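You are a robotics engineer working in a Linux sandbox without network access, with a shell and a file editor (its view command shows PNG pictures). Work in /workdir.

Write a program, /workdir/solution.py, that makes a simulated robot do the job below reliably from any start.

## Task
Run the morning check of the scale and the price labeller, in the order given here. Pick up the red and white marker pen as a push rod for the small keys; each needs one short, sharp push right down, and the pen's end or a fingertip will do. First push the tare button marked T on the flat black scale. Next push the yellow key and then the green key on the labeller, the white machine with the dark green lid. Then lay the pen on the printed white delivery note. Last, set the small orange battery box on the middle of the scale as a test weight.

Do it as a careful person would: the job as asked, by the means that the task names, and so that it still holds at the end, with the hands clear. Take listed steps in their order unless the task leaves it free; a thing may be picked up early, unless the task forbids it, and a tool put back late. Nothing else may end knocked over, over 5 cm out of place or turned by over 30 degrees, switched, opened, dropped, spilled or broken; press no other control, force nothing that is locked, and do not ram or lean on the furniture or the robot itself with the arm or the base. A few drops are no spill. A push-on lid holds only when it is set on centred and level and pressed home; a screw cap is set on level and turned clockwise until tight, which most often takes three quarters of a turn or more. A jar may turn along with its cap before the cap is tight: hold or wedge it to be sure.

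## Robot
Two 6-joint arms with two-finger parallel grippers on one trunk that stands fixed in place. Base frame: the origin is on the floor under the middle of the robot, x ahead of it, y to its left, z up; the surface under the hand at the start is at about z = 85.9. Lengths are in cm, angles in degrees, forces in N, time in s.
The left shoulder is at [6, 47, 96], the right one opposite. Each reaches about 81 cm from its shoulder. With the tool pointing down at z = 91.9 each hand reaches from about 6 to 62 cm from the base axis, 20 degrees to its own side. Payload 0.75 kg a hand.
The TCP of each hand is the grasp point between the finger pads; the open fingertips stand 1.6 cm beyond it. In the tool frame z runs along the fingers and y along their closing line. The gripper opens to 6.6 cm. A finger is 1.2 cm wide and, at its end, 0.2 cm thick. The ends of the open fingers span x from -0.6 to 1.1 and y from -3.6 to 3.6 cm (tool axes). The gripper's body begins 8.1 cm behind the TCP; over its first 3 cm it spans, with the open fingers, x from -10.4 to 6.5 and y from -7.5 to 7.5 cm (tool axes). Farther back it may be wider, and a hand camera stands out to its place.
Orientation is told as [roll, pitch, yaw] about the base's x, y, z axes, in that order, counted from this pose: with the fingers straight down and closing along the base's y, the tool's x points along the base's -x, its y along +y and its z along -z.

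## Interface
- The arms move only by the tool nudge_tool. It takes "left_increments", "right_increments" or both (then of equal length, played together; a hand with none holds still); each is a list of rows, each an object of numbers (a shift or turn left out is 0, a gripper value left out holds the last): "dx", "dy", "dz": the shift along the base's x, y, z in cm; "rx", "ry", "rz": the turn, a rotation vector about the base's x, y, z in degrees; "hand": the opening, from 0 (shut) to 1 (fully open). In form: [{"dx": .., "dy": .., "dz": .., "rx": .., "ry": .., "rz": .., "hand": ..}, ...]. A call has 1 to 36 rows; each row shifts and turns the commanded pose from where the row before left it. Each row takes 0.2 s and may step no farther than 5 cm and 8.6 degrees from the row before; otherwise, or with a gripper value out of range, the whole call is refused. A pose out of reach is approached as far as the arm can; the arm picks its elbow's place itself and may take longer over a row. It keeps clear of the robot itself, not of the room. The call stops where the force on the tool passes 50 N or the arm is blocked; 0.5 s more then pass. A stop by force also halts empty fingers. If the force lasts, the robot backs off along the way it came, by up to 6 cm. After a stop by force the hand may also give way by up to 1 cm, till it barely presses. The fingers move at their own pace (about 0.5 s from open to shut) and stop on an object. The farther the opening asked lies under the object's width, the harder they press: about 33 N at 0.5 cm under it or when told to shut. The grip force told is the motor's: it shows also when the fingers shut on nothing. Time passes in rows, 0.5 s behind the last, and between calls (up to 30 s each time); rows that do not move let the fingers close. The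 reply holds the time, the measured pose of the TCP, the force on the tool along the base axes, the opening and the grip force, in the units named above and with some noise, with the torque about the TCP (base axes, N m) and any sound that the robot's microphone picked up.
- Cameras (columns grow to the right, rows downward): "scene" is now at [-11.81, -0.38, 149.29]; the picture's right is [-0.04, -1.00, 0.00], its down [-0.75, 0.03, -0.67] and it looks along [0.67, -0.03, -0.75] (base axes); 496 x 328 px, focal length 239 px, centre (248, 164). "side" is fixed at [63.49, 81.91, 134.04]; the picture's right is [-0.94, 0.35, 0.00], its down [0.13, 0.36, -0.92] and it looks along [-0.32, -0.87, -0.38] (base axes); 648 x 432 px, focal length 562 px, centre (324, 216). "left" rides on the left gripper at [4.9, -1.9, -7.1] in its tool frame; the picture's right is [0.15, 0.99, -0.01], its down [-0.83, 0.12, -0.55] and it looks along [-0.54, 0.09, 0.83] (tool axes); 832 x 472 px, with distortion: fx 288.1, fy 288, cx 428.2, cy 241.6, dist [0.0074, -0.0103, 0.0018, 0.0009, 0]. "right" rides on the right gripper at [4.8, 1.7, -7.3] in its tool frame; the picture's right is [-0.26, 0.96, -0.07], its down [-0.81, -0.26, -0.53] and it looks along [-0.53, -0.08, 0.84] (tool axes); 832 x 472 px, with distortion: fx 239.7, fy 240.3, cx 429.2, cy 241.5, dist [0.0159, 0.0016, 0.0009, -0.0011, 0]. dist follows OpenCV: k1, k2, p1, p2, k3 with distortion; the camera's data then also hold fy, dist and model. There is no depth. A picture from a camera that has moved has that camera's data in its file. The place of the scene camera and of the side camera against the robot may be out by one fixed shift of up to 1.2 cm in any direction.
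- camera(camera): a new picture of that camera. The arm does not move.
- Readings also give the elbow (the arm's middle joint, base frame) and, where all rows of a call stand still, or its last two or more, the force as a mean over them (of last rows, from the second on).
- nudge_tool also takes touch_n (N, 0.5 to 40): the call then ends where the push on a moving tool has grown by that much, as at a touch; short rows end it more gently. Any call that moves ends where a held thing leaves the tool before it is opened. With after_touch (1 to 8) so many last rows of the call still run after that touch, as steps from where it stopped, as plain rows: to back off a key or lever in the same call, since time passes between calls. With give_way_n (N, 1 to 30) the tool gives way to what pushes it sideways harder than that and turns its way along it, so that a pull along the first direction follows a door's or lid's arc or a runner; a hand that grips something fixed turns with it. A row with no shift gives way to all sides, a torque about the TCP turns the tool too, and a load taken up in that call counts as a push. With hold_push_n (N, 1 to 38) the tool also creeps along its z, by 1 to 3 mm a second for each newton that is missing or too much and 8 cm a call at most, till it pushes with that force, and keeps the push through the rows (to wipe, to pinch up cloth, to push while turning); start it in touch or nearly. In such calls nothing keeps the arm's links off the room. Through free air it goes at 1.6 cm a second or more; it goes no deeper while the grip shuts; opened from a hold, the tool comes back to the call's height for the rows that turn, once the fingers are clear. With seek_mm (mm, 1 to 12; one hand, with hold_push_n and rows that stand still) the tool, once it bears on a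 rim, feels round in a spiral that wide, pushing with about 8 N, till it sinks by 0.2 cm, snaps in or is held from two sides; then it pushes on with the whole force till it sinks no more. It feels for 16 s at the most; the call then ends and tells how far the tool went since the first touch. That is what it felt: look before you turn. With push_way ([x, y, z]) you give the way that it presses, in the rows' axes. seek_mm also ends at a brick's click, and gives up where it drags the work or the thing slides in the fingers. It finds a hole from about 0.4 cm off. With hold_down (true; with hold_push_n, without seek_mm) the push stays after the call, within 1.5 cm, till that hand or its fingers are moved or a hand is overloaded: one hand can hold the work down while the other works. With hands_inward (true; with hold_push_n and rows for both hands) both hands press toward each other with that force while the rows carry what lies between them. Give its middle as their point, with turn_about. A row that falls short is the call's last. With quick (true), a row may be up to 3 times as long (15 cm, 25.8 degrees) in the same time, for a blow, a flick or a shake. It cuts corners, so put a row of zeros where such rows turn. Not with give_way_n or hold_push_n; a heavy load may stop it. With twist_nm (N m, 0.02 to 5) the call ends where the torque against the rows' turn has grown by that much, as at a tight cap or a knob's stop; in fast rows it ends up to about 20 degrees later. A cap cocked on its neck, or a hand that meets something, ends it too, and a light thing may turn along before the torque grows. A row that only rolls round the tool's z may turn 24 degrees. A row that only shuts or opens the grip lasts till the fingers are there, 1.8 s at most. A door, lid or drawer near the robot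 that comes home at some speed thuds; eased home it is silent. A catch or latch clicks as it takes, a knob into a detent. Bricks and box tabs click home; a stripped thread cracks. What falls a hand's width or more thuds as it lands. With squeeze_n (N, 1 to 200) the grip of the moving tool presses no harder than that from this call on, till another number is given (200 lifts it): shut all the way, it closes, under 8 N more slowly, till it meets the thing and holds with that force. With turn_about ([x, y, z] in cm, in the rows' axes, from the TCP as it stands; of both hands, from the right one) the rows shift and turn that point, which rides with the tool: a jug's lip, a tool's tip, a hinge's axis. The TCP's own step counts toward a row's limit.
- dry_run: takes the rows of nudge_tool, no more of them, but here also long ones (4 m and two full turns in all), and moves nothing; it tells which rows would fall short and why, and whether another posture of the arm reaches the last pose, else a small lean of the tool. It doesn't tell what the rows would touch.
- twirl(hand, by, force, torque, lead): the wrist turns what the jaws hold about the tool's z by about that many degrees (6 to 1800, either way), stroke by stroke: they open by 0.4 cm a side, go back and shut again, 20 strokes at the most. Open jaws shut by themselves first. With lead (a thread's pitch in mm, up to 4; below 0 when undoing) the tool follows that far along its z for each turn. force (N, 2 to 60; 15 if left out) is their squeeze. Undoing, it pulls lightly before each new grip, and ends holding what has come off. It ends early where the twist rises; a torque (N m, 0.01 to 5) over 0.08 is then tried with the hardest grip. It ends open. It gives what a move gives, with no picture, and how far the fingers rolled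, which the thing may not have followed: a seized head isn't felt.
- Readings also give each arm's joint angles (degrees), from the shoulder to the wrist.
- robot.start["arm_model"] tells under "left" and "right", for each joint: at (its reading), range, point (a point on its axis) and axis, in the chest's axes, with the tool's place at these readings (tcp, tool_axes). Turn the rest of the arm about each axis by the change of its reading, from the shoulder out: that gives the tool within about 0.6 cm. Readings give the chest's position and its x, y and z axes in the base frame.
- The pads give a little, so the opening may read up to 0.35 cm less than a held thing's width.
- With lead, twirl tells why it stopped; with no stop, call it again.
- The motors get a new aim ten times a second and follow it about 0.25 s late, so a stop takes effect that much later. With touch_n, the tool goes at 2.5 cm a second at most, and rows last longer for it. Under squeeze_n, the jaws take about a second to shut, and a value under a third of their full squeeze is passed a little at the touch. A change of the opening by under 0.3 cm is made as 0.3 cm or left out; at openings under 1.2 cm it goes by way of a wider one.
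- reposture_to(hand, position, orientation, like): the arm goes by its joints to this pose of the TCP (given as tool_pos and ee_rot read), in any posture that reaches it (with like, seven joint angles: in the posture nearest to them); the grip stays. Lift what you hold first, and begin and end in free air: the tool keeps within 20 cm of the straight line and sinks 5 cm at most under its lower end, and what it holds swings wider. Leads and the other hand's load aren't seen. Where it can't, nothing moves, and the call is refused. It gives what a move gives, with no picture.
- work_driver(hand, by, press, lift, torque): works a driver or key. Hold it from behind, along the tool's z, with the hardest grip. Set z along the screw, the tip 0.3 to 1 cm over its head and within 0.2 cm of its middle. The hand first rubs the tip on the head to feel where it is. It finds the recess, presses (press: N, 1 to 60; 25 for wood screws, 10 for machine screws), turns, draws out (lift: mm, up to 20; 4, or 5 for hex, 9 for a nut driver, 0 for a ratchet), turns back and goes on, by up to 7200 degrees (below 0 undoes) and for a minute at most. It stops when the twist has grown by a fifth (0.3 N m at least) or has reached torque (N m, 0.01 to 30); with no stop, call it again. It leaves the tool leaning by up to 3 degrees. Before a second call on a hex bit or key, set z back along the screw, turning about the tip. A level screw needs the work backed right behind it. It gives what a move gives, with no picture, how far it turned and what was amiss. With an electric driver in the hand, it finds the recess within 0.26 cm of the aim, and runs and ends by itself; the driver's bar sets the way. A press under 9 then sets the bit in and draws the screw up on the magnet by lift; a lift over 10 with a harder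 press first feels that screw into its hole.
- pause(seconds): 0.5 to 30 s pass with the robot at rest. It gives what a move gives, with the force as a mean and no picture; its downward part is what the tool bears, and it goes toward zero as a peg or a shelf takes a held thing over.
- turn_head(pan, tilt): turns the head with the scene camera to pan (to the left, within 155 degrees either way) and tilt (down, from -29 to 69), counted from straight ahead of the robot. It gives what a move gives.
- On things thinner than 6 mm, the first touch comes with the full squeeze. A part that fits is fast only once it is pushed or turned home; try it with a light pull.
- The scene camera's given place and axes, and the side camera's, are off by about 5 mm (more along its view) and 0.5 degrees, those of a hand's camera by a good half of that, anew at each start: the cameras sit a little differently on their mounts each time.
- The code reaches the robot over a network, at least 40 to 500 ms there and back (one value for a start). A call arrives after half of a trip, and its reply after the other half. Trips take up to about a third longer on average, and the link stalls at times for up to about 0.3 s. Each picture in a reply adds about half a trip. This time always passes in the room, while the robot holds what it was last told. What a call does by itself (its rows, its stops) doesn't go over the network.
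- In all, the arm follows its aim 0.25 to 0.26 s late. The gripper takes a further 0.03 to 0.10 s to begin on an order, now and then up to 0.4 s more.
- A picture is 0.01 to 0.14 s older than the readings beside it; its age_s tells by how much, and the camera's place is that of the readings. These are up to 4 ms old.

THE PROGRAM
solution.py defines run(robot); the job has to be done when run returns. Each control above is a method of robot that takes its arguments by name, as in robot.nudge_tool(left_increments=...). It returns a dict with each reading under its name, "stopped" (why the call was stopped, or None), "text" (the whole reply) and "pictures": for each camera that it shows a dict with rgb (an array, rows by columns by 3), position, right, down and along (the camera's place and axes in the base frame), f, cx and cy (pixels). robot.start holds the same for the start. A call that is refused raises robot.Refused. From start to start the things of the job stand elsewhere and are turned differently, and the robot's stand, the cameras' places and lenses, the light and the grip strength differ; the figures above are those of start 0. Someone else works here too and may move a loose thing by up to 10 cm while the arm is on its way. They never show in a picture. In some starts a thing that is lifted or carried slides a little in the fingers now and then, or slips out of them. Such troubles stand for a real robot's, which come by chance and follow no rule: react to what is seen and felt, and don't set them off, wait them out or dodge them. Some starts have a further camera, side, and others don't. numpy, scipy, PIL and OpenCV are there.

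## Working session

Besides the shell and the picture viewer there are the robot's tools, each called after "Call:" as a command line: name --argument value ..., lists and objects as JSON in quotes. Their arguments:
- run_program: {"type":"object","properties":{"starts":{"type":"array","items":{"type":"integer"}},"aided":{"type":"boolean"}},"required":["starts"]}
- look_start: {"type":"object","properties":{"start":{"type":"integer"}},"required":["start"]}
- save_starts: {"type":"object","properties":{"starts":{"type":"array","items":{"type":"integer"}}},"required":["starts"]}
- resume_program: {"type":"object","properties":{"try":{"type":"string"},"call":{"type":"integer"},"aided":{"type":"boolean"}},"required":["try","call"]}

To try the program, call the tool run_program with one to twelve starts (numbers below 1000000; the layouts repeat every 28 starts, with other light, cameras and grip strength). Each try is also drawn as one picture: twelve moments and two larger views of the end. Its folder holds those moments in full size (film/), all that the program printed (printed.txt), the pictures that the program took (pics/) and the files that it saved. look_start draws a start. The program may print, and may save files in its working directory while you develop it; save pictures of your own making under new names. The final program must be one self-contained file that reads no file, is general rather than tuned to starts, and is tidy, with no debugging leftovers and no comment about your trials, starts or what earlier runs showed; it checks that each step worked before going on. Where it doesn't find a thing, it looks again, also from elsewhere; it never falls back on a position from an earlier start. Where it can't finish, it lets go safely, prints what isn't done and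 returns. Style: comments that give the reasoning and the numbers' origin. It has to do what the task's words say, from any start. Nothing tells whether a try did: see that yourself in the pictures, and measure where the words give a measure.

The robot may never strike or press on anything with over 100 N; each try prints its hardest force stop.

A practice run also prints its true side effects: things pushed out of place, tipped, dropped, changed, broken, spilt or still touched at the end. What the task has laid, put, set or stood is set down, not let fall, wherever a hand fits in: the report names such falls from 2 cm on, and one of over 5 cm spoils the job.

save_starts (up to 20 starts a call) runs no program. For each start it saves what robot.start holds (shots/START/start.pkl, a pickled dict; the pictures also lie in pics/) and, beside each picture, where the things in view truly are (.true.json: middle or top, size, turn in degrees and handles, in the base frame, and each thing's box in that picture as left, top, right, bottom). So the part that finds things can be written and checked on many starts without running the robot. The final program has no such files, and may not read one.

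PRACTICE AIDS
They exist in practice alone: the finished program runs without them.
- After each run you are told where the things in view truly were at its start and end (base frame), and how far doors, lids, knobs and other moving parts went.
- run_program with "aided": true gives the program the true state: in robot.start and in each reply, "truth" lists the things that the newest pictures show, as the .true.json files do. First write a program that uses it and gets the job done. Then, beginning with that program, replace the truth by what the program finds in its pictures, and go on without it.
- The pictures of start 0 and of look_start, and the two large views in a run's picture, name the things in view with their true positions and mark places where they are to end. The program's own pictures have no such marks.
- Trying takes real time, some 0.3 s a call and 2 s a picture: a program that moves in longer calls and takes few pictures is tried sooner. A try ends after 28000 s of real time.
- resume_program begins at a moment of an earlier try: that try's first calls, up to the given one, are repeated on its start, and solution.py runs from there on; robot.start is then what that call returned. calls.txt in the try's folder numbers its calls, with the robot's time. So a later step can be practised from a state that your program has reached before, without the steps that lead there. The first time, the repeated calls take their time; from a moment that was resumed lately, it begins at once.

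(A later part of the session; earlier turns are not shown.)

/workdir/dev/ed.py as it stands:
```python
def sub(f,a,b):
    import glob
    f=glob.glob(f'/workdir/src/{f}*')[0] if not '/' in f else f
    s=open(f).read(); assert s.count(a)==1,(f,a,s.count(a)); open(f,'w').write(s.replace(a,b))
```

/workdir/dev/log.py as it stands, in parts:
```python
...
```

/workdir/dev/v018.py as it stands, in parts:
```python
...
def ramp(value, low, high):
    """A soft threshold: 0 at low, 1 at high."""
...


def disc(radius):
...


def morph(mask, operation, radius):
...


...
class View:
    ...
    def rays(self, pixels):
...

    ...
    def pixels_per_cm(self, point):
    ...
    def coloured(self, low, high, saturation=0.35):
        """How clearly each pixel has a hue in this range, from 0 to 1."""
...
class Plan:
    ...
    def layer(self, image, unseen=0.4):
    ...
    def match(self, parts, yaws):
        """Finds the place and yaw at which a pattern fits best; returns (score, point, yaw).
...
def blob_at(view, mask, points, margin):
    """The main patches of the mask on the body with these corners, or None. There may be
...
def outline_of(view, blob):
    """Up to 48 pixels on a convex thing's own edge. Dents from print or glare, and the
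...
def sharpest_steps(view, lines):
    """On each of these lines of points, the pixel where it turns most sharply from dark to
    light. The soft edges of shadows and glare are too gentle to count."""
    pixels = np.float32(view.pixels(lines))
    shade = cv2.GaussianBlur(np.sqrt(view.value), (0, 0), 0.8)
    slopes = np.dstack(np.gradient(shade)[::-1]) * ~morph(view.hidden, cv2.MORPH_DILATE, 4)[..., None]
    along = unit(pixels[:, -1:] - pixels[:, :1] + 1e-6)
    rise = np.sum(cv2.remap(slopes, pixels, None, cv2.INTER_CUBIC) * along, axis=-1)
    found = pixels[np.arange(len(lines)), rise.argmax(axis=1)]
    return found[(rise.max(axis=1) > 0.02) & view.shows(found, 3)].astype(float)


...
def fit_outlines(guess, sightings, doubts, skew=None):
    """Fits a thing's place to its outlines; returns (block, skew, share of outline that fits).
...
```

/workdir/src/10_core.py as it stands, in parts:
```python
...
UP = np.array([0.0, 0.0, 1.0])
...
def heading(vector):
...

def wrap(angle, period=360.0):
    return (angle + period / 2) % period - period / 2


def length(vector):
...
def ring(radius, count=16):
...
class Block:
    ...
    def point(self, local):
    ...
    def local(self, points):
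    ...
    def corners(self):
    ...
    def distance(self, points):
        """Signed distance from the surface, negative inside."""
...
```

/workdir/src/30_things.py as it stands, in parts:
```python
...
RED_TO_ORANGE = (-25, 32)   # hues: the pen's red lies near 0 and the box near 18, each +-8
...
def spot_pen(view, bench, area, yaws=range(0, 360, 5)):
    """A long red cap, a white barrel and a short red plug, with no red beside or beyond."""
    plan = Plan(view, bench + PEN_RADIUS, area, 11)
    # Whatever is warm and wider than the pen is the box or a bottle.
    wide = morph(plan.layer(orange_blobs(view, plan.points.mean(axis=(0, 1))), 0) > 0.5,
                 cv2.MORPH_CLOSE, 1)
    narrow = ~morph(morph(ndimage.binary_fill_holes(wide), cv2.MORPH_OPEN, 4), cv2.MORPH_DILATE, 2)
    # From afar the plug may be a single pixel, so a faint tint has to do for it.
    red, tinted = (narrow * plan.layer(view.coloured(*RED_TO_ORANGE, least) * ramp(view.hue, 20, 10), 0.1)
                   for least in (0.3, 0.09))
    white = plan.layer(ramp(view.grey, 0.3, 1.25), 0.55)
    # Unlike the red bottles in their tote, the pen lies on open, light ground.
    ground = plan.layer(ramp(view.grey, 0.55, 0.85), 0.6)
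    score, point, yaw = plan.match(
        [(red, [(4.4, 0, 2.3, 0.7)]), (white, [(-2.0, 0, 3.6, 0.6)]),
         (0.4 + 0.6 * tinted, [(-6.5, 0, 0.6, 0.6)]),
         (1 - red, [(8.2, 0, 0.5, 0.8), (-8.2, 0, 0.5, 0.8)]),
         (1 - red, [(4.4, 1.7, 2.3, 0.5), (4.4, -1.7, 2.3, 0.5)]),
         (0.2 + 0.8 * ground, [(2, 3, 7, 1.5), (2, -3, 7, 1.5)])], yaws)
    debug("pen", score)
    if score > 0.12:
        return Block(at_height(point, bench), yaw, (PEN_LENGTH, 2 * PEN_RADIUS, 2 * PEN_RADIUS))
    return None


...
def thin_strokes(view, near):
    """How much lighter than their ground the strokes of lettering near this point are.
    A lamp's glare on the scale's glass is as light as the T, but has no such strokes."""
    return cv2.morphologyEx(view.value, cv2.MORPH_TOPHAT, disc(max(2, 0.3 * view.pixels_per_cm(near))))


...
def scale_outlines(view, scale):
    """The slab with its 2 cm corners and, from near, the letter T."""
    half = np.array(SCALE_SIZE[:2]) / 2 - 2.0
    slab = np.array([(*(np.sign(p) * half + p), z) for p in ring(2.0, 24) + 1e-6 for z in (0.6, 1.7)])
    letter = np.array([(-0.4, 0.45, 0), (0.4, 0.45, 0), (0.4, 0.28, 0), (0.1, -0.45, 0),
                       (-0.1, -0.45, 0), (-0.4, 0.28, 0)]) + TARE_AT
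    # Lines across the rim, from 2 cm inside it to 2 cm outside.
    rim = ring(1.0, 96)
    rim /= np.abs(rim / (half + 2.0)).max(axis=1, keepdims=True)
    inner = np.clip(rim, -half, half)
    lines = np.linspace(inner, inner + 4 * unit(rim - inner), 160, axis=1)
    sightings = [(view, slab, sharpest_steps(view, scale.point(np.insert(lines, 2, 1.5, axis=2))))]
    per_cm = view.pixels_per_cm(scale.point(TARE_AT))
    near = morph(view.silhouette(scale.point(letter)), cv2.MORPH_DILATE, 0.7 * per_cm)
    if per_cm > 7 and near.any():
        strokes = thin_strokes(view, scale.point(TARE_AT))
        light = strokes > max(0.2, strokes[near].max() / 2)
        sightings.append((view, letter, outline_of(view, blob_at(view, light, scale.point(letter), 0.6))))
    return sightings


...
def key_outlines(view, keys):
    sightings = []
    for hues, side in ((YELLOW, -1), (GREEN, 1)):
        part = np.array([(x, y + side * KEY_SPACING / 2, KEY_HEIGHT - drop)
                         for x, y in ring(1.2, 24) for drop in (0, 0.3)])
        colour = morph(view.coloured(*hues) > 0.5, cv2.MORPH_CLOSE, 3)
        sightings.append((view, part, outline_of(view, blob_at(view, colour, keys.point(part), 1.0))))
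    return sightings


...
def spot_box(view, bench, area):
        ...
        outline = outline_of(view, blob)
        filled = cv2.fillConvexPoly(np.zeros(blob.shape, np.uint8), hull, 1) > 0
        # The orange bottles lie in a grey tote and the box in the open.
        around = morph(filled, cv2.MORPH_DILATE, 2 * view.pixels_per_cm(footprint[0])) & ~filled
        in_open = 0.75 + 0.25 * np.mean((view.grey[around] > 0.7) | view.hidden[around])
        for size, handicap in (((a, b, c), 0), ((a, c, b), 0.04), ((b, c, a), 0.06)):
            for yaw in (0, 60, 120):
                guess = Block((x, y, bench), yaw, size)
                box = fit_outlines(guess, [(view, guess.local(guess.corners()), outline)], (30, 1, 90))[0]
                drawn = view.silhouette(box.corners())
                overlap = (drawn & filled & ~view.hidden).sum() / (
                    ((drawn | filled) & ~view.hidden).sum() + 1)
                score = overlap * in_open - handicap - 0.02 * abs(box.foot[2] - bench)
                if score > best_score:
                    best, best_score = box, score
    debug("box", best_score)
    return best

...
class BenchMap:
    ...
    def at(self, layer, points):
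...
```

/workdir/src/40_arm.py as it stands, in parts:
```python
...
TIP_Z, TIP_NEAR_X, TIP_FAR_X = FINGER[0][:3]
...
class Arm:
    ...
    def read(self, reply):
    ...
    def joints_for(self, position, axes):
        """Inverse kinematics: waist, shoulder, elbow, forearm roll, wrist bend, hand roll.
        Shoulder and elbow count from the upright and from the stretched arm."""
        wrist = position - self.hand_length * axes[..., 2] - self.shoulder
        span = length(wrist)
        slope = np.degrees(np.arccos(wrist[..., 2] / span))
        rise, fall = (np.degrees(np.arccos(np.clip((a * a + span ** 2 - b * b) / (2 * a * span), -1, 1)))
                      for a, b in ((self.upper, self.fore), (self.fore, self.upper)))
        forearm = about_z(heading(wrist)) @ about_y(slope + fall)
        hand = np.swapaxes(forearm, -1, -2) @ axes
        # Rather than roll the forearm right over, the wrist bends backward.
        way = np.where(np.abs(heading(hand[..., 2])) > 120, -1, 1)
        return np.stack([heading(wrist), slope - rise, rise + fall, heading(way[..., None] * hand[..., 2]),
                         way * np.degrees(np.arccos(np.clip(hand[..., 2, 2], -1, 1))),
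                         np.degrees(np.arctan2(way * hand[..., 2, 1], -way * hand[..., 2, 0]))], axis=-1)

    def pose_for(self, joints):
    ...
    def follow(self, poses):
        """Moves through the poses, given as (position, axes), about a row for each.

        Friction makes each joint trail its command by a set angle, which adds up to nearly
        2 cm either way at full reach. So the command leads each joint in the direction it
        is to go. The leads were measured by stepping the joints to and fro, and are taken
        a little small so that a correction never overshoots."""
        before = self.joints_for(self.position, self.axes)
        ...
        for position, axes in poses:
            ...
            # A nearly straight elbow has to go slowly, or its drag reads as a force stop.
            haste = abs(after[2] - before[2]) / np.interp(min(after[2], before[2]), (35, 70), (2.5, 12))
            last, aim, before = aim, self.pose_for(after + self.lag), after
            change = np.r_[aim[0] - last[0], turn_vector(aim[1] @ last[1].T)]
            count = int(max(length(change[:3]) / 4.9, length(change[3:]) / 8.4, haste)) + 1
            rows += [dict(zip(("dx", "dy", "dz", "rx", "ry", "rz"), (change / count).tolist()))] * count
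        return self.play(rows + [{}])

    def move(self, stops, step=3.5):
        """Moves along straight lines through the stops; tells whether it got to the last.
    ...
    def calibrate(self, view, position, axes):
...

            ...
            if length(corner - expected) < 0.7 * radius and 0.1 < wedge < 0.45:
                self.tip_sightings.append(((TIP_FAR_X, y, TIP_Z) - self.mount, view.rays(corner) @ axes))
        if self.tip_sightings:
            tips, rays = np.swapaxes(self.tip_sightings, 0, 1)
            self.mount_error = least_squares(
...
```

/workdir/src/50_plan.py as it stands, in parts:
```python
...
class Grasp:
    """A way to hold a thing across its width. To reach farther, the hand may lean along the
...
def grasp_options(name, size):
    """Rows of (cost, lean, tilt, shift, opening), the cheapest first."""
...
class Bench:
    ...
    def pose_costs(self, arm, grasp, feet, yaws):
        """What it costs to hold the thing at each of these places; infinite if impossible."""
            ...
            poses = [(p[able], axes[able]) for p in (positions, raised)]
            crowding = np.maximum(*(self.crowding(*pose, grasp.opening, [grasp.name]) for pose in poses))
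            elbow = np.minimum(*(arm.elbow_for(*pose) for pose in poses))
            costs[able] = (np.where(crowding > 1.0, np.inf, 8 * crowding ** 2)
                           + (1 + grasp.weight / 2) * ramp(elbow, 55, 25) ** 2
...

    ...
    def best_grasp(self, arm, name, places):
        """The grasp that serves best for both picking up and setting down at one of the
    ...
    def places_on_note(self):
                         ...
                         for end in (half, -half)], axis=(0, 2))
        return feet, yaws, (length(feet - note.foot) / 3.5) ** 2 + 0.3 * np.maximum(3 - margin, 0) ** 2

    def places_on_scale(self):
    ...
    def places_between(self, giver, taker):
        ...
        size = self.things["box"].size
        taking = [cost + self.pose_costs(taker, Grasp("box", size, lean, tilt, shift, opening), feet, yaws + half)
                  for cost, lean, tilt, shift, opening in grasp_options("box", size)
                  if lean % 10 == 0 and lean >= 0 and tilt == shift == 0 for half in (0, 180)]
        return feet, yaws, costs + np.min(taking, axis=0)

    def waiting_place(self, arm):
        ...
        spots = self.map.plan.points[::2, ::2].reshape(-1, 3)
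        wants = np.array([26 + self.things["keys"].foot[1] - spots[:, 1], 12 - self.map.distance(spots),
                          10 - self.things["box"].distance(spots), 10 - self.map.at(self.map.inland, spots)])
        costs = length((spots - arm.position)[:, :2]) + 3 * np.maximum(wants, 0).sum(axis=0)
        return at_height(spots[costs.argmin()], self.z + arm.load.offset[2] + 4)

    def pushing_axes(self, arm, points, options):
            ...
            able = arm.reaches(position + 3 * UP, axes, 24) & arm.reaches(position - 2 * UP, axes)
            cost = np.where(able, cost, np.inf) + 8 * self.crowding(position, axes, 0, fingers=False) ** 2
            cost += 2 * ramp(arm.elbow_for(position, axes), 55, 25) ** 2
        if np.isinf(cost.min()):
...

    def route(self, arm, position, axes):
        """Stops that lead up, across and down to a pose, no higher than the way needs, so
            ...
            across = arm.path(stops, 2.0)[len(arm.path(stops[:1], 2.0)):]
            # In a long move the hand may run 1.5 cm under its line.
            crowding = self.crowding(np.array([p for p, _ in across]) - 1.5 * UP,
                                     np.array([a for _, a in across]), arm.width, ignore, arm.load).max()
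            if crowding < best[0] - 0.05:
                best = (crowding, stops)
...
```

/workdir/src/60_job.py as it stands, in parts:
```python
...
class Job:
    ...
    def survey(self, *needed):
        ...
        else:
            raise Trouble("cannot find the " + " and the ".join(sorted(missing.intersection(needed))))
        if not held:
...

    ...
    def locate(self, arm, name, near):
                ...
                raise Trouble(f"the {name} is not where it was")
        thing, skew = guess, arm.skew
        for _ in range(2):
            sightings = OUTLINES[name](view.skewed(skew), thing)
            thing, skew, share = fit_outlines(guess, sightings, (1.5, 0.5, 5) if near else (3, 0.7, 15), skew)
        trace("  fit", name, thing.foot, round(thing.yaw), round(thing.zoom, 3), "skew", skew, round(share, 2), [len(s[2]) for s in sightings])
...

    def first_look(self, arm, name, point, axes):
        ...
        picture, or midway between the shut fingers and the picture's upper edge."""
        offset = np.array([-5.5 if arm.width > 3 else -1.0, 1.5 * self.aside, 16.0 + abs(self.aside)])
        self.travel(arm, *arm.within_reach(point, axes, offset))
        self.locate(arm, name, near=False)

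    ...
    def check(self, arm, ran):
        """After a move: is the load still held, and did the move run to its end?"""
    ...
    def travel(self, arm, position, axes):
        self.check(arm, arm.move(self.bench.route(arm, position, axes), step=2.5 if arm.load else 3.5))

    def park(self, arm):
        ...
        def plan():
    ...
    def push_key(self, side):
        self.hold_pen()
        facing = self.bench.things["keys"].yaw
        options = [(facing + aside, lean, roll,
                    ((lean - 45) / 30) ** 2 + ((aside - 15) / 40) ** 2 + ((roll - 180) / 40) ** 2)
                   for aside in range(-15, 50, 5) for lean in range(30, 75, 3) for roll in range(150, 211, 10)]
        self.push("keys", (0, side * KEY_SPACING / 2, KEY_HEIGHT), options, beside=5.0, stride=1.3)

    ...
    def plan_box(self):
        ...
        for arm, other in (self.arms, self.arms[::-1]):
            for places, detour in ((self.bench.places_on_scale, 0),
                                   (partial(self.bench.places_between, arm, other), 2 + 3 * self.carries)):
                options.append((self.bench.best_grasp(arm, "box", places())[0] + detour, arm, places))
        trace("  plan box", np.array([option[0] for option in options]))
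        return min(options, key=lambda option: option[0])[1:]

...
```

```bash
cd /workdir && cat > /tmp/e.py <<'EOF'
exec(open('dev/ed.py').read())
sub('20','''    slopes = np.dstack(np.gradient(shade)[::-1]) * ~morph(view.hidden, cv2.MORPH_DILATE, 4)[..., None]
''','''    slopes = np.dstack(np.gradient(shade)[::-1])
    slopes[morph(view.hidden, cv2.MORPH_DILATE, 4)] = 0
''')
sub('30','''    red, tinted = (narrow * plan.layer(view.coloured(*RED_TO_ORANGE, least) * ramp(view.hue, 20, 10), 0.1)
''','''    not_orange = ramp(view.hue, 20, 10)
    red, tinted = (narrow * plan.layer(view.coloured(*RED_TO_ORANGE, least) * not_orange, 0.1)
''')
sub('30','''    # From afar the plug may be a single pixel, so a faint tint has to do for it.
    not_orange = ramp(view.hue, 20, 10)
''','''    not_orange = ramp(view.hue, 20, 10)
    # From afar the plug may be a single pixel, so a faint tint has to do for it.
''')
sub('30','''    return cv2.morphologyEx(view.value, cv2.MORPH_TOPHAT, disc(max(2, 0.3 * view.pixels_per_cm(near))))
''','''    radius = max(2, 0.3 * view.pixels_per_cm(near))
    return cv2.morphologyEx(view.value, cv2.MORPH_TOPHAT, disc(radius))
''')
sub('30','''    slab = np.array([(*(np.sign(p) * half + p), z) for p in ring(2.0, 24) + 1e-6 for z in (0.6, 1.7)])
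''','''    slab = np.array([(*(np.sign(p) * half + p), z)
                     for p in ring(2.0, 24) + 1e-6 for z in (0.6, 1.7)])
''')
sub('30','''        sightings.append((view, letter, outline_of(view, blob_at(view, light, scale.point(letter), 0.6))))
''','''        blob = blob_at(view, light, scale.point(letter), 0.6)
        sightings.append((view, letter, outline_of(view, blob)))
''')
sub('30','''        sightings.append((view, part, outline_of(view, blob_at(view, colour, keys.point(part), 1.0))))
''','''        blob = blob_at(view, colour, keys.point(part), 1.0)
        sightings.append((view, part, outline_of(view, blob)))
''')
sub('30','''                box = fit_outlines(guess, [(view, guess.local(guess.corners()), outline)], (30, 1, 90))[0]
''','''                sighting = (view, guess.local(guess.corners()), outline)
                box = fit_outlines(guess, [sighting], (30, 1, 90))[0]
''')
sub('40','''        rise, fall = (np.degrees(np.arccos(np.clip((a * a + span ** 2 - b * b) / (2 * a * span), -1, 1)))
''','''        rise, fall = (arc_cosine((a * a + span ** 2 - b * b) / (2 * a * span))
''')
sub('40','slope = np.degrees(np.arccos(wrist[..., 2] / span))','slope = arc_cosine(wrist[..., 2] / span)')
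sub('40','''        return np.stack([heading(wrist), slope - rise, rise + fall, heading(way[..., None] * hand[..., 2]),
                         way * np.degrees(np.arccos(np.clip(hand[..., 2, 2], -1, 1))),
                         np.degrees(np.arctan2(way * hand[..., 2, 1], -way * hand[..., 2, 0]))], axis=-1)
''','''        return np.stack([heading(wrist), slope - rise, rise + fall,
                         heading(way[..., None] * hand[..., 2]), way * arc_cosine(hand[..., 2, 2]),
                         heading(way[..., None] * hand[..., 2, :] * (-1, 1, 0))], axis=-1)
''')
sub('10','''def wrap(''','''def arc_cosine(value):
    return np.degrees(np.arccos(np.clip(value, -1, 1)))


def wrap(''')
sub('40','''            haste = abs(after[2] - before[2]) / np.interp(min(after[2], before[2]), (35, 70), (2.5, 12))
''','''            pace = np.interp(min(after[2], before[2]), (35, 70), (2.5, 12))     # degrees a row
            haste = abs(after[2] - before[2]) / pace
''')
sub('40','''            count = int(max(length(change[:3]) / 4.9, length(change[3:]) / 8.4, haste)) + 1
            rows += [dict(zip(("dx", "dy", "dz", "rx", "ry", "rz"), (change / count).tolist()))] * count
''','''            # A row may step no farther than 5 cm and 8.6 degrees.
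            count = int(max(length(change[:3]) / 4.9, length(change[3:]) / 8.4, haste)) + 1
            row = dict(zip(("dx", "dy", "dz", "rx", "ry", "rz"), (change / count).tolist()))
            rows += [row] * count
''')
sub('40','''                self.tip_sightings.append(((TIP_FAR_X, y, TIP_Z) - self.mount, view.rays(corner) @ axes))
''','''                self.tip_sightings.append(((TIP_FAR_X, y, TIP_Z) - self.mount,
                                           view.rays(corner) @ axes))
''')
sub('50','''            crowding = np.maximum(*(self.crowding(*pose, grasp.opening, [grasp.name]) for pose in poses))
''','''            crowding = np.maximum(*(self.crowding(*pose, grasp.opening, [grasp.name])
                                    for pose in poses))
''')
sub('50','''        return feet, yaws, (length(feet - note.foot) / 3.5) ** 2 + 0.3 * np.maximum(3 - margin, 0) ** 2
''','''        costs = (length(feet - note.foot) / 3.5) ** 2 + 0.3 * np.maximum(3 - margin, 0) ** 2
        return feet, yaws, costs
''')
sub('50','''        taking = [cost + self.pose_costs(taker, Grasp("box", size, lean, tilt, shift, opening), feet, yaws + half)
                  for cost, lean, tilt, shift, opening in grasp_options("box", size)
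                  if lean % 10 == 0 and lean >= 0 and tilt == shift == 0 for half in (0, 180)]
''','''        plain_grasps = [(cost, Grasp("box", size, lean, tilt, shift, opening))
                        for cost, lean, tilt, shift, opening in grasp_options("box", size)
                        if lean % 10 == 0 and lean >= 0 and tilt == shift == 0]
        taking = [cost + self.pose_costs(taker, grasp, feet, yaws + half)
                  for cost, grasp in plain_grasps for half in (0, 180)]
''')
sub('50','''        wants = np.array([26 + self.things["keys"].foot[1] - spots[:, 1], 12 - self.map.distance(spots),
                          10 - self.things["box"].distance(spots), 10 - self.map.at(self.map.inland, spots)])
''','''        wants = np.array([26 + self.things["keys"].foot[1] - spots[:, 1],
                          12 - self.map.distance(spots), 10 - self.things["box"].distance(spots),
                          10 - self.map.at(self.map.inland, spots)])
''')
sub('50','''            cost = np.where(able, cost, np.inf) + 8 * self.crowding(position, axes, 0, fingers=False) ** 2
''','''            cost += np.where(able, 8 * self.crowding(position, axes, 0, fingers=False) ** 2, np.inf)
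''')
sub('50','''            crowding = self.crowding(np.array([p for p, _ in across]) - 1.5 * UP,
                                     np.array([a for _, a in across]), arm.width, ignore, arm.load).max()
''','''            places, attitudes = map(np.array, zip(*across))
            crowding = self.crowding(places - 1.5 * UP, attitudes, arm.width, ignore, arm.load).max()
''')
sub('50','''            # In a long move the hand may run 1.5 cm under its line.
            places, attitudes = map(np.array, zip(*across))
            crowding = self.crowding(places - 1.5 * UP, attitudes,''','''            line, attitudes = map(np.array, zip(*across))
            # In a long move the hand may run 1.5 cm under its line.
            crowding = self.crowding(line - 1.5 * UP, attitudes,''')
sub('60','sorted(missing.intersection(needed))','sorted(missing & set(needed))')
sub('60','''        thing, skew = guess, arm.skew
''','''        thing, skew, doubts = guess, arm.skew, (1.5, 0.5, 5) if near else (3, 0.7, 15)
''')
sub('60','sightings, (1.5, 0.5, 5) if near else (3, 0.7, 15), skew)','sightings, doubts, skew)')
sub('60','''        offset = np.array([-5.5 if arm.width > 3 else -1.0, 1.5 * self.aside, 16.0 + abs(self.aside)])
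''','''        offset = (-5.5 if arm.width > 3 else -1.0, 1.5 * self.aside, 16.0 + abs(self.aside))
''')
sub('60','''        self.check(arm, arm.move(self.bench.route(arm, position, axes), step=2.5 if arm.load else 3.5))
''','''        stops = self.bench.route(arm, position, axes)
        self.check(arm, arm.move(stops, step=2.5 if arm.load else 3.5))
''')
sub('60','''        facing = self.bench.things["keys"].yaw
        options = [(facing + aside, lean, roll,
                    ((lean - 45) / 30) ** 2 + ((aside - 15) / 40) ** 2 + ((roll - 180) / 40) ** 2)
                   for aside in range(-15, 50, 5) for lean in range(30, 75, 3) for roll in range(150, 211, 10)]
''','''        # The hand leans in from the front, to reach that far and to keep off the tower beside
        # the keys, and has its camera on top. The push itself still goes straight down.
        facing = self.bench.things["keys"].yaw
        options = [(facing + askew, lean, roll,
                    ((lean - 45) / 30) ** 2 + ((askew - 15) / 40) ** 2 + ((roll - 180) / 40) ** 2)
                   for askew in range(-15, 50, 5) for lean in range(30, 75, 3)
                   for roll in range(150, 211, 10)]
''')
sub('60','''            for places, detour in ((self.bench.places_on_scale, 0),
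                                   (partial(self.bench.places_between, arm, other), 2 + 3 * self.carries)):
                options.append((self.bench.best_grasp(arm, "box", places())[0] + detour, arm, places))
''','''            between = partial(self.bench.places_between, arm, other)
            # A handover gets dearer with each carry, so that the box never goes to and fro.
            for places, detour in ((self.bench.places_on_scale, 0), (between, 2 + 3 * self.carries)):
                cost, _ = self.bench.best_grasp(arm, "box", places())
                options.append((cost + detour, arm, places))
''')
EOF
python /tmp/e.py; ./mk; python - <<'EOF'
import re,glob,collections,numpy as np
S=collections.defaultdict(list)
for f in glob.glob('/workdir/runs/03[12]*/printed.txt')+glob.glob('/workdir/runs/02[58]*/printed.txt'):
    for l in open(f):
        m=re.match(r'\s+(survey|spot) (\w+) ([\d.]+)',l)
        if m: S[m[1],m[2]].append(float(m[3]))
for k,v in sorted(S.items()): print(k,len(v),np.percentile(v,[0,5,50,100]).round(2))
EOF
```

```text
('spot', 'box') 49 [0.78 0.8  0.88 0.96]
('spot', 'keys') 68 [0.69 0.81 0.91 0.95]
('spot', 'pen') 41 [0.36 0.39 0.6  0.89]
('spot', 'scale') 35 [0.72 0.74 0.86 0.95]
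('survey', 'box') 129 [0.63 0.68 0.88 0.94]
('survey', 'keys') 129 [0.23 0.33 0.68 0.89]
('survey', 'note') 129 [0.55 0.59 0.81 0.96]
('survey', 'pen') 129 [0.27 0.34 0.7  0.88]
('survey', 'scale') 130 [0.36 0.43 0.59 0.69]
```

Call:
run_program --starts '[309,312,313,314,315,316,317,318,319,326]'

```text
start 309: the program ran to its end; ended at 223 s after 120 calls; force stops 2, the hardest at 50 N; side effects: none; picture: runs/033_start309/film.png
truly, at the start (base frame, cm): marker pen middle [43.7, 31.7, 87.0], turned 28.0 degrees; kitchen scale tare button middle [50.9, -30.2, 88.0], slid to -0.0 (shut 0.0, open 0.2); clear key middle [64.7, -23.9, 96.3], slid to -0.0 (shut 0.0, open 0.2); print key middle [65.4, -18.5, 96.3], slid to -0.0 (shut 0.0, open 0.2); delivery note middle [49.0, 13.0, 86.1], turned 3.0 degrees; battery box middle [55.3, -5.1, 88.1], turned 135.0 degrees; kitchen scale pan top [45.0, -20.0, 87.9], turned 3.0 degrees; kitchen scale middle [45.0, -21.8, 87.0], turned 3.0 degrees; right bench drawer middle [42.7, -41.0, 74.2], slid to 0.0 (shut 0.0, open 33.0)
truly, at the end (base frame, cm): marker pen middle [49.6, 12.8, 86.9], turned -32.0 degrees; kitchen scale tare button middle [51.0, -30.2, 88.0], slid to -0.0 (shut 0.0, open 0.2); clear key middle [64.7, -23.9, 96.3], slid to -0.0 (shut 0.0, open 0.2); print key middle [65.4, -18.5, 96.3], slid to -0.0 (shut 0.0, open 0.2); delivery note middle [48.7, 12.6, 86.1], turned 3.0 degrees; battery box middle [44.9, -20.4, 89.9]; kitchen scale pan top [44.9, -20.1, 87.9], turned 3.0 degrees; kitchen scale middle [45.0, -21.9, 87.0], turned 3.0 degrees; right bench drawer middle [42.7, -41.0, 74.2], slid to 0.0 (shut 0.0, open 33.0)
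truly, parts that move: kitchen scale tare button slides from 0 (shut) to 2 (open) mm: -0 at the start, -0 to -0 on the way, -0 at the end; clear key slides from 0 (shut) to 2 (open) mm: -0 at the start, -0 to -0 on the way, -0 at the end; print key slides from 0 (shut) to 2 (open) mm: -0 at the start, -0 to -0 on the way, -0 at the end; right bench drawer slides from 0 (shut) to 330 (open) mm: 0 at the start, 0 to 0 on the way, 0 at the end; left bench drawer slides from 0 (shut) to 330 (open) mm: 0 at the start, 0 to 0 on the way, 0 at the end; labeller roll lid turns from 0 (shut) to 105 (open) degrees: -0 at the start, -0 to -0 on the way, -0 at the end

start 312: the program ran to its end; ended at 207 s after 110 calls; force stops 0; side effects: none; picture: runs/033_start312/film.png
truly, at the start (base frame, cm): marker pen middle [34.8, 31.8, 87.4], turned -158.0 degrees; kitchen scale tare button middle [48.3, -28.8, 88.4], slid to -0.0 (shut 0.0, open 0.2); clear key middle [61.5, -19.1, 96.6], slid to -0.0 (shut 0.0, open 0.2); print key middle [61.4, -13.6, 96.6], slid to -0.0 (shut 0.0, open 0.2); delivery note middle [54.7, 17.3, 86.5], turned -89.0 degrees; battery box middle [53.4, 0.7, 88.5], turned 0.0 degrees; kitchen scale pan top [42.6, -18.4, 88.3], turned 1.0 degrees; kitchen scale middle [42.7, -20.2, 87.4], turned 1.0 degrees; price labeller middle [66.3, -22.6, 97.2], turned -89.0 degrees; labeller roll lid middle [70.1, -16.5, 97.0], turned to -0.0 degrees (shut 0.0, open 105.0)
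truly, at the end (base frame, cm): marker pen middle [55.9, 17.0, 87.4], turned 131.0 degrees; kitchen scale tare button middle [48.6, -28.8, 88.4], slid to -0.0 (shut 0.0, open 0.2); clear key middle [61.5, -19.1, 96.6], slid to -0.0 (shut 0.0, open 0.2); print key middle [61.4, -13.6, 96.6], slid to -0.0 (shut 0.0, open 0.2); delivery note middle [54.7, 17.3, 86.5], turned -89.0 degrees; battery box middle [41.9, -19.0, 90.3]; kitchen scale pan top [43.0, -18.4, 88.3], turned 0.0 degrees; bathroom cleaner bottle middle [57.7, 54.5, 89.9], turned -143.0 degrees; kitchen scale middle [43.0, -20.2, 87.4], turned 0.0 degrees; right bench drawer middle [41.7, -38.8, 74.5], slid to 0.0 (shut 0.0, open 33.0); grey tote middle [61.9, 57.6, 92.0], turned -53.0 degrees
truly, parts that move: kitchen scale tare button slides from 0 (shut) to 2 (open) mm: -0 at the start, -0 to -0 on the way, -0 at the end; clear key slides from 0 (shut) to 2 (open) mm: -0 at the start, -0 to -0 on the way, -0 at the end; print key slides from 0 (shut) to 2 (open) mm: -0 at the start, -0 to -0 on the way, -0 at the end; labeller roll lid turns from 0 (shut) to 105 (open) degrees: -0 at the start, -0 to -0 on the way, -0 at the end; right bench drawer slides from 0 (shut) to 330 (open) mm: 0 at the start, 0 to 0 on the way, 0 at the end; left bench drawer slides from 0 (shut) to 330 (open) mm: 0 at the start, 0 to 0 on the way, 0 at the end

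start 313: the program ran to its end; ended at 223 s after 114 calls; force stops 0; side effects: none; picture: runs/033_start313/film.png
truly, at the start (base frame, cm): marker pen middle [43.3, 15.0, 87.4], turned 142.0 degrees; kitchen scale tare button middle [47.3, -26.4, 88.4], slid to -0.0 (shut 0.0, open 0.2); clear key middle [61.2, -16.7, 96.7], slid to -0.0 (shut 0.0, open 0.2); print key middle [61.4, -11.2, 96.7], slid to -0.0 (shut 0.0, open 0.2); delivery note middle [56.9, 30.2, 86.5], turned -7.0 degrees; battery box middle [49.4, 0.2, 88.5], turned 129.0 degrees; kitchen scale pan top [40.8, -16.6, 88.3], turned 6.0 degrees; kitchen scale middle [40.9, -18.4, 87.4], turned 6.0 degrees
truly, at the end (base frame, cm): marker pen middle [57.4, 30.7, 87.4], turned -152.0 degrees; kitchen scale tare button middle [47.3, -26.4, 88.4], slid to -0.0 (shut 0.0, open 0.2); clear key middle [61.2, -16.7, 96.7], slid to -0.0 (shut 0.0, open 0.2); print key middle [61.4, -11.2, 96.7], slid to -0.0 (shut 0.0, open 0.2); delivery note middle [56.9, 30.2, 86.5], turned -8.0 degrees; battery box middle [40.3, -16.7, 90.3]; kitchen scale pan top [40.8, -16.6, 88.3], turned 6.0 degrees; bathroom cleaner cap middle [53.3, 54.9, 89.9], turned 138.0 degrees; kitchen scale middle [40.9, -18.4, 87.4], turned 6.0 degrees; right bench drawer middle [40.6, -35.5, 74.5], slid to 0.0 (shut 0.0, open 33.0); bathroom cleaner cap middle [61.0, 48.0, 89.9], turned 138.0 degrees
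truly, parts that move: kitchen scale tare button slides from 0 (shut) to 2 (open) mm: -0 at the start, -0 to -0 on the way, -0 at the end; clear key slides from 0 (shut) to 2 (open) mm: -0 at the start, -0 to -0 on the way, -0 at the end; print key slides from 0 (shut) to 2 (open) mm: -0 at the start, -0 to -0 on the way, -0 at the end; right bench drawer slides from 0 (shut) to 330 (open) mm: 0 at the start, 0 to 0 on the way, 0 at the end; left bench drawer slides from 0 (shut) to 330 (open) mm: 0 at the start, 0 to 0 on the way, 0 at the end; labeller roll lid turns from 0 (shut) to 105 (open) degrees: -0 at the start, -0 to -0 on the way, -0 at the end

start 314: the program ran to its end; ended at 235 s after 110 calls; force stops 0; side effects: none; picture: runs/033_start314/film.png
truly, at the start (base frame, cm): marker pen middle [37.0, 21.8, 86.4], turned -100.0 degrees; kitchen scale tare button middle [46.6, -21.2, 87.4], slid to -0.0 (shut 0.0, open 0.2); clear key middle [63.8, -9.9, 95.6], slid to -0.0 (shut 0.0, open 0.2); print key middle [64.0, -4.4, 95.6], slid to -0.0 (shut 0.0, open 0.2); delivery note middle [52.6, 36.5, 85.5], turned 82.0 degrees; battery box middle [41.9, 17.6, 87.5], turned -99.0 degrees; kitchen scale pan top [43.9, -9.8, 87.3], turned -14.0 degrees; kitchen scale middle [43.4, -11.5, 86.4], turned -14.0 degrees
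truly, at the end (base frame, cm): marker pen middle [53.2, 36.2, 86.4], turned 90.0 degrees; kitchen scale tare button middle [46.6, -21.2, 87.4], slid to -0.0 (shut 0.0, open 0.2); clear key middle [63.8, -9.9, 95.6], slid to -0.0 (shut 0.0, open 0.2); print key middle [64.0, -4.4, 95.6], slid to -0.0 (shut 0.0, open 0.2); delivery note middle [52.6, 36.5, 85.5], turned 82.0 degrees; battery box middle [43.9, -10.4, 89.3]; kitchen scale pan top [43.9, -9.8, 87.3], turned -14.0 degrees
truly, parts that move: kitchen scale tare button slides from 0 (shut) to 2 (open) mm: -0 at the start, -0 to -0 on the way, -0 at the end; clear key slides from 0 (shut) to 2 (open) mm: -0 at the start, -0 to -0 on the way, -0 at the end; print key slides from 0 (shut) to 2 (open) mm: -0 at the start, -0 to -0 on the way, -0 at the end; left bench drawer slides from 0 (shut) to 330 (open) mm: 0 at the start, 0 to 0 on the way, 0 at the end; labeller roll lid turns from 0 (shut) to 105 (open) degrees: -0 at the start, -0 to -0 on the way, -0 at the end; right bench drawer slides from 0 (shut) to 330 (open) mm: 0 at the start, 0 to 0 on the way, 0 at the end

start 315: the program ran to its end; ended at 216 s after 110 calls; force stops 0; side effects: none; picture: runs/033_start315/film.png
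truly, at the start (base frame, cm): marker pen middle [56.4, 21.7, 87.4], turned -120.0 degrees; kitchen scale tare button middle [56.3, -26.2, 88.4], slid to -0.0 (shut 0.0, open 0.2); clear key middle [69.3, -20.6, 96.7], slid to -0.0 (shut 0.0, open 0.2); print key middle [69.9, -15.1, 96.7], slid to -0.0 (shut 0.0, open 0.2); delivery note middle [69.6, 18.3, 86.5], turned -92.0 degrees; battery box middle [45.1, 7.4, 88.5], turned -172.0 degrees; kitchen scale pan top [49.3, -16.8, 88.3], turned 9.0 degrees; kitchen scale middle [49.5, -18.6, 87.4], turned 9.0 degrees
truly, at the end (base frame, cm): marker pen middle [69.5, 21.1, 87.5], turned 146.0 degrees; kitchen scale tare button middle [56.4, -26.2, 88.4], slid to -0.0 (shut 0.0, open 0.2); clear key middle [69.3, -20.6, 96.7], slid to -0.0 (shut 0.0, open 0.2); print key middle [69.9, -15.1, 96.7], slid to -0.0 (shut 0.0, open 0.2); delivery note middle [69.6, 18.3, 86.5], turned -92.0 degrees; battery box middle [49.5, -17.0, 90.3]; kitchen scale pan top [49.3, -16.8, 88.3], turned 10.0 degrees
truly, parts that move: kitchen scale tare button slides from 0 (shut) to 2 (open) mm: -0 at the start, -0 to -0 on the way, -0 at the end; clear key slides from 0 (shut) to 2 (open) mm: -0 at the start, -0 to -0 on the way, -0 at the end; print key slides from 0 (shut) to 2 (open) mm: -0 at the start, -0 to -0 on the way, -0 at the end; left bench drawer slides from 0 (shut) to 330 (open) mm: 0 at the start, 0 to 0 on the way, 0 at the end; order carton front flap turns from -90 (shut) to 60 (open) degrees: 6 at the start, 6 to 6 on the way, 6 at the end; labeller roll lid turns from 0 (shut) to 105 (open) degrees: -0 at the start, -0 to -0 on the way, -0 at the end; right bench drawer slides from 0 (shut) to 330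 (open) mm: 0 at the start, 0 to 0 on the way, 0 at the end; order carton right flap turns from -90 (shut) to 60 (open) degrees: 5 at the start, 5 to 5 on the way, 5 at the end

start 316: the program ran to its end; ended at 262 s after 125 calls; force stops 0; side effects: none; picture: runs/033_start316/film.png
truly, at the start (base frame, cm): marker pen middle [34.4, 21.5, 86.7], turned 55.0 degrees; kitchen scale tare button middle [53.9, -29.6, 87.7], slid to -0.0 (shut 0.0, open 0.2); clear key middle [65.6, -18.5, 96.0], slid to -0.0 (shut 0.0, open 0.2); print key middle [65.0, -13.1, 96.0], slid to -0.0 (shut 0.0, open 0.2); delivery note middle [56.0, 22.2, 85.8], turned -82.0 degrees; battery box middle [40.6, 5.9, 87.8], turned -59.0 degrees; kitchen scale pan top [46.9, -20.2, 87.6], turned 8.0 degrees; kitchen scale middle [47.2, -22.0, 86.7], turned 8.0 degrees
truly, at the end (base frame, cm): marker pen middle [56.0, 21.3, 86.8], turned -41.0 degrees; kitchen scale tare button middle [53.9, -29.6, 87.7], slid to -0.0 (shut 0.0, open 0.2); clear key middle [65.6, -18.5, 96.0], slid to -0.0 (shut 0.0, open 0.2); print key middle [65.0, -13.1, 96.0], slid to -0.0 (shut 0.0, open 0.2); delivery note middle [56.0, 22.2, 85.8], turned -82.0 degrees; battery box middle [46.5, -20.1, 89.6]; kitchen scale pan top [46.9, -20.2, 87.6], turned 8.0 degrees; bathroom cleaner bottle middle [51.9, 54.2, 89.3], turned -148.0 degrees; grey tote middle [56.3, 57.0, 91.3], turned -58.0 degrees; kitchen scale middle [47.2, -22.0, 86.7], turned 8.0 degrees; bathroom cleaner bottle middle [60.6, 59.7, 89.3], turned -148.0 degrees
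truly, parts that move: kitchen scale tare button slides from 0 (shut) to 2 (open) mm: -0 at the start, -0 to -0 on the way, -0 at the end; clear key slides from 0 (shut) to 2 (open) mm: -0 at the start, -0 to -0 on the way, -0 at the end; print key slides from 0 (shut) to 2 (open) mm: -0 at the start, -0 to -0 on the way, -0 at the end; left bench drawer slides from 0 (shut) to 330 (open) mm: 0 at the start, 0 to 0 on the way, 0 at the end; right bench drawer slides from 0 (shut) to 330 (open) mm: 0 at the start, 0 to 0 on the way, 0 at the end; labeller roll lid turns from 0 (shut) to 105 (open) degrees: -0 at the start, -0 to -0 on the way, -0 at the end

start 317: the program ran to its end; ended at 181 s after 89 calls; force stops 0; side effects: none; picture: runs/033_start317/film.png
truly, at the start (base frame, cm): marker pen middle [34.7, 31.0, 86.6], turned 180.0 degrees; kitchen scale tare button middle [47.5, -19.9, 87.6], slid to -0.0 (shut 0.0, open 0.2); clear key middle [61.6, -8.1, 95.9], slid to -0.0 (shut 0.0, open 0.2); print key middle [61.5, -2.6, 95.9], slid to -0.0 (shut 0.0, open 0.2); delivery note middle [52.4, 29.5, 85.7], turned 1.0 degrees; battery box middle [30.6, 20.8, 87.7], turned -123.0 degrees; kitchen scale pan top [43.4, -8.9, 87.5], turned -8.0 degrees; kitchen scale middle [43.2, -10.7, 86.6], turned -8.0 degrees; price labeller middle [66.6, -11.4, 96.4], turned -88.0 degrees; labeller roll lid middle [70.2, -5.3, 96.3], turned to -0.0 degrees (shut 0.0, open 105.0)
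truly, at the end (base frame, cm): marker pen middle [51.7, 30.5, 86.6], turned 165.0 degrees; kitchen scale tare button middle [47.5, -19.9, 87.6], slid to -0.0 (shut 0.0, open 0.2); clear key middle [61.6, -8.1, 95.9], slid to -0.0 (shut 0.0, open 0.2); print key middle [61.5, -2.6, 95.9], slid to -0.0 (shut 0.0, open 0.2); delivery note middle [52.4, 29.7, 85.7], turned 0.0 degrees; battery box middle [43.7, -7.9, 89.5]; kitchen scale pan top [43.4, -8.9, 87.5], turned -8.0 degrees; bathroom cleaner bottle middle [53.8, 70.3, 89.2], turned -172.0 degrees; left bench drawer middle [40.1, 47.9, 73.8], slid to 0.0 (shut 0.0, open 33.0)
truly, parts that move: kitchen scale tare button slides from 0 (shut) to 2 (open) mm: -0 at the start, -0 to -0 on the way, -0 at the end; clear key slides from 0 (shut) to 2 (open) mm: -0 at the start, -0 to -0 on the way, -0 at the end; print key slides from 0 (shut) to 2 (open) mm: -0 at the start, -0 to -0 on the way, -0 at the end; labeller roll lid turns from 0 (shut) to 105 (open) degrees: -0 at the start, -0 to -0 on the way, -0 at the end; left bench drawer slides from 0 (shut) to 330 (open) mm: 0 at the start, 0 to 0 on the way, 0 at the end; right bench drawer slides from 0 (shut) to 330 (open) mm: 0 at the start, 0 to 0 on the way, 0 at the end

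start 318: the program ran to its end; ended at 175 s after 92 calls; force stops 0; side effects: none; picture: runs/033_start318/film.png
truly, at the start (base frame, cm): marker pen middle [42.2, 30.7, 87.2], turned -47.0 degrees; kitchen scale tare button middle [55.6, -23.1, 88.2], slid to -0.0 (shut 0.0, open 0.2); clear key middle [66.4, -14.7, 96.5], slid to -0.0 (shut 0.0, open 0.2); print key middle [66.3, -9.2, 96.5], slid to -0.0 (shut 0.0, open 0.2); delivery note middle [57.0, 30.4, 86.3], turned -102.0 degrees; battery box middle [45.8, 8.7, 88.3], turned 43.0 degrees; kitchen scale pan top [47.9, -14.1, 88.1], turned 13.0 degrees; kitchen scale middle [48.3, -15.9, 87.2], turned 13.0 degrees
truly, at the end (base frame, cm): marker pen middle [56.9, 30.3, 87.3], turned -63.0 degrees; kitchen scale tare button middle [55.6, -23.1, 88.2], slid to -0.0 (shut 0.0, open 0.2); clear key middle [66.4, -14.7, 96.5], slid to -0.0 (shut 0.0, open 0.2); print key middle [66.3, -9.2, 96.5], slid to -0.0 (shut 0.0, open 0.2); delivery note middle [56.3, 29.9, 86.3], turned -102.0 degrees; battery box middle [47.7, -14.6, 90.1]; kitchen scale pan top [47.9, -14.1, 88.1], turned 13.0 degrees; bathroom cleaner cap middle [55.4, 54.3, 89.8], turned 144.0 degrees
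truly, parts that move: kitchen scale tare button slides from 0 (shut) to 2 (open) mm: -0 at the start, -0 to -0 on the way, -0 at the end; clear key slides from 0 (shut) to 2 (open) mm: -0 at the start, -0 to -0 on the way, -0 at the end; print key slides from 0 (shut) to 2 (open) mm: -0 at the start, -0 to -0 on the way, -0 at the end; left bench drawer slides from 0 (shut) to 330 (open) mm: 0 at the start, 0 to 0 on the way, 0 at the end; labeller roll lid turns from 0 (shut) to 105 (open) degrees: -0 at the start, -0 to -0 on the way, -0 at the end; right bench drawer slides from 0 (shut) to 330 (open) mm: 0 at the start, 0 to 0 on the way, 0 at the end

start 319: the program ran to its end; ended at 199 s after 110 calls; force stops 2, the hardest at 50 N; side effects: none; picture: runs/033_start319/film.png
truly, at the start (base frame, cm): marker pen middle [43.6, 25.9, 86.9], turned -60.0 degrees; kitchen scale tare button middle [51.6, -29.1, 87.9], slid to -0.0 (shut 0.0, open 0.2); clear key middle [64.4, -21.0, 96.1], slid to -0.0 (shut 0.0, open 0.2); print key middle [65.0, -15.5, 96.1], slid to -0.0 (shut 0.0, open 0.2); delivery note middle [60.0, 20.3, 86.0], turned -103.0 degrees; battery box middle [57.8, 2.2, 88.0], turned -159.0 degrees; kitchen scale pan top [45.7, -18.9, 87.8], turned 2.0 degrees; kitchen scale middle [45.8, -20.7, 86.9], turned 2.0 degrees; price labeller middle [68.9, -25.0, 96.7], turned -96.0 degrees; labeller roll lid middle [73.3, -19.4, 96.5], turned to -0.0 degrees (shut 0.0, open 105.0)
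truly, at the end (base frame, cm): marker pen middle [61.0, 20.6, 86.9], turned -60.0 degrees; clear key middle [64.4, -21.0, 96.1], slid to -0.0 (shut 0.0, open 0.2); print key middle [65.0, -15.5, 96.1], slid to -0.0 (shut 0.0, open 0.2); delivery note middle [60.0, 20.3, 86.0], turned -103.0 degrees; battery box middle [45.6, -19.8, 89.7]; kitchen scale pan top [45.4, -19.1, 87.8], turned 5.0 degrees; kitchen scale middle [45.6, -20.9, 86.9], turned 5.0 degrees; right bench drawer middle [42.6, -38.4, 74.0], slid to 0.0 (shut 0.0, open 33.0)
truly, parts that move: kitchen scale tare button slides from 0 (shut) to 2 (open) mm: -0 at the start, -0 to -0 on the way, -0 at the end; clear key slides from 0 (shut) to 2 (open) mm: -0 at the start, -0 to -0 on the way, -0 at the end; print key slides from 0 (shut) to 2 (open) mm: -0 at the start, -0 to -0 on the way, -0 at the end; labeller roll lid turns from 0 (shut) to 105 (open) degrees: -0 at the start, -0 to -0 on the way, -0 at the end; right bench drawer slides from 0 (shut) to 330 (open) mm: 0 at the start, 0 to 0 on the way, 0 at the end; left bench drawer slides from 0 (shut) to 330 (open) mm: 0 at the start, 0 to 0 on the way, 0 at the end

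start 326: the program ran to its end; ended at 164 s after 92 calls; force stops 0; side effects: none; picture: runs/033_start326/film.png
truly, at the start (base frame, cm): marker pen middle [40.3, 36.0, 86.1], turned 137.0 degrees; kitchen scale tare button middle [51.9, -15.6, 87.1], slid to -0.0 (shut 0.0, open 0.2); clear key middle [64.6, -2.4, 95.4], slid to -0.0 (shut 0.0, open 0.2); print key middle [63.9, 3.1, 95.4], slid to -0.0 (shut 0.0, open 0.2); delivery note middle [55.1, 29.5, 85.2], turned 102.0 degrees; battery box middle [48.8, 13.7, 87.2], turned 173.0 degrees; kitchen scale pan top [46.4, -5.2, 87.0], turned 0.0 degrees; kitchen scale middle [46.4, -7.0, 86.1], turned 0.0 degrees
truly, at the end (base frame, cm): marker pen middle [55.7, 29.0, 86.2], turned 141.0 degrees; kitchen scale tare button middle [52.0, -15.6, 87.1], slid to -0.0 (shut 0.0, open 0.2); clear key middle [64.6, -2.4, 95.4], slid to -0.0 (shut 0.0, open 0.2); print key middle [63.9, 3.1, 95.4], slid to -0.0 (shut 0.0, open 0.2); delivery note middle [54.9, 29.3, 85.2], turned 102.0 degrees; battery box middle [46.2, -4.9, 89.0]; kitchen scale pan top [46.4, -5.2, 87.0], turned 0.0 degrees; bathroom cleaner bottle middle [52.7, 71.0, 88.7], turned -146.0 degrees; left bench drawer middle [38.0, 51.3, 73.3], slid to 0.0 (shut 0.0, open 33.0)
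truly, parts that move: kitchen scale tare button slides from 0 (shut) to 2 (open) mm: -0 at the start, -0 to -0 on the way, -0 at the end; clear key slides from 0 (shut) to 2 (open) mm: -0 at the start, -0 to -0 on the way, -0 at the end; print key slides from 0 (shut) to 2 (open) mm: -0 at the start, -0 to -0 on the way, -0 at the end; left bench drawer slides from 0 (shut) to 330 (open) mm: 0 at the start, 0 to 0 on the way, 0 at the end; right bench drawer slides from 0 (shut) to 330 (open) mm: 0 at the start, 0 to 0 on the way, 0 at the end; labeller roll lid turns from 0 (shut) to 105 (open) degrees: -0 at the start, -0 to -0 on the way, -0 at the end
```

```bash
cd /workdir && python dev/log.py 033 -q | grep -v "on scale\|^ pen on note" | cut -c1-170
```

```text
== 033_start309
click click click  pen on note [ 0.8 -0.24 -0. ]
 #79 t151.4 L 17 [54.93 -4.74 91.9] [0.8 -49.1 -50.0] F [-11.8 13.8 -2.5] w 4.62 3.4 move<travel {'stopped': 'stopped in row 4 (left hand): the force on the tool passed i
 #80 t152.7 L 21 [54.22 -4.29 90.33] [0.9 -48.9 -48.7] F [-17.5 18.1 -1.4] w 4.4 5.2 move<travel {'stopped': 'stopped in row 3 (left hand): the force on the tool passed i
The morning check is done.
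== 033_start312
 fit pen [34.32 31.28 87.23] 200 1.01 skew [-0.38 0.22 0.19] 0.79 [44 38]
click click click  pen on note [-0.63 -1. -0. ]
The morning check is done.
== 033_start313
click click click  pen on note [-0.25 -0.34 -0. ]
The morning check is done.
== 033_start314
Trying to pick up the pen: the fingers missed the pen.
click click click  pen on note [-0.09 -0.33 -0. ]
The morning check is done.
== 033_start315
click click click  pen on note [ 2.14 0.03 -0. ]
The morning check is done.
== 033_start316
click click click  pen on note [-0.49 0.39 -0. ]
 fit box [42.87 4.15 86. ] -54 1.007 skew [ 3.4 3.36 -1.9 ] 0.45 [42]
Trying to set the box on the scale: the box is not clearly seen.
The morning check is done.
== 033_start317
click click click  pen on note [-0.28 0.4 -0. ]
The morning check is done.
== 033_start318
click click click  pen on note [ 0.83 -0.33 -0. ]
The morning check is done.
== 033_start319
click click click  pen on note [ 0.62 -1.36 -0. ]
 #77 t142.1 R 7 [57.46 2.7 94.15] [0.3 -55.9 21.7] F [4.3 4.0 -0.5] w 2.51 0.0 move<go {'stopped': 'stopped in row 7 (right hand): the held thing left the tool; the comma
 #78 t143.0 R 3 [57.47 2.64 94.21] [0.0 -55.7 21.7] F [-7.3 -9.2 -0.6] w 1.29 0.1 check<pick_up {'stopped': 'stopped in row 1 (right hand): the held thing left the tool; 
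Trying to set the box on the scale: the box slipped out of the fingers.
 #92 t176.4 R 22 [58.81 3.43 90.96] [-1.1 -53.6 23.9] F [-18.6 -24.5 -3.1] w 4.45 5.8 move<travel {'stopped': 'stopped in row 3 (right hand): the force on the tool passed
 #93 t177.6 R 22 [58.18 2.79 89.51] [-2.1 -52.2 24.7] F [-19.5 -25.0 -0.3] w 4.41 5.2 move<travel {'stopped': 'stopped in row 4 (right hand): the force on the tool passed
The morning check is done.
== 033_start326
click click click  pen on note [-0.91 -0.85 -0. ]
The morning check is done.
```

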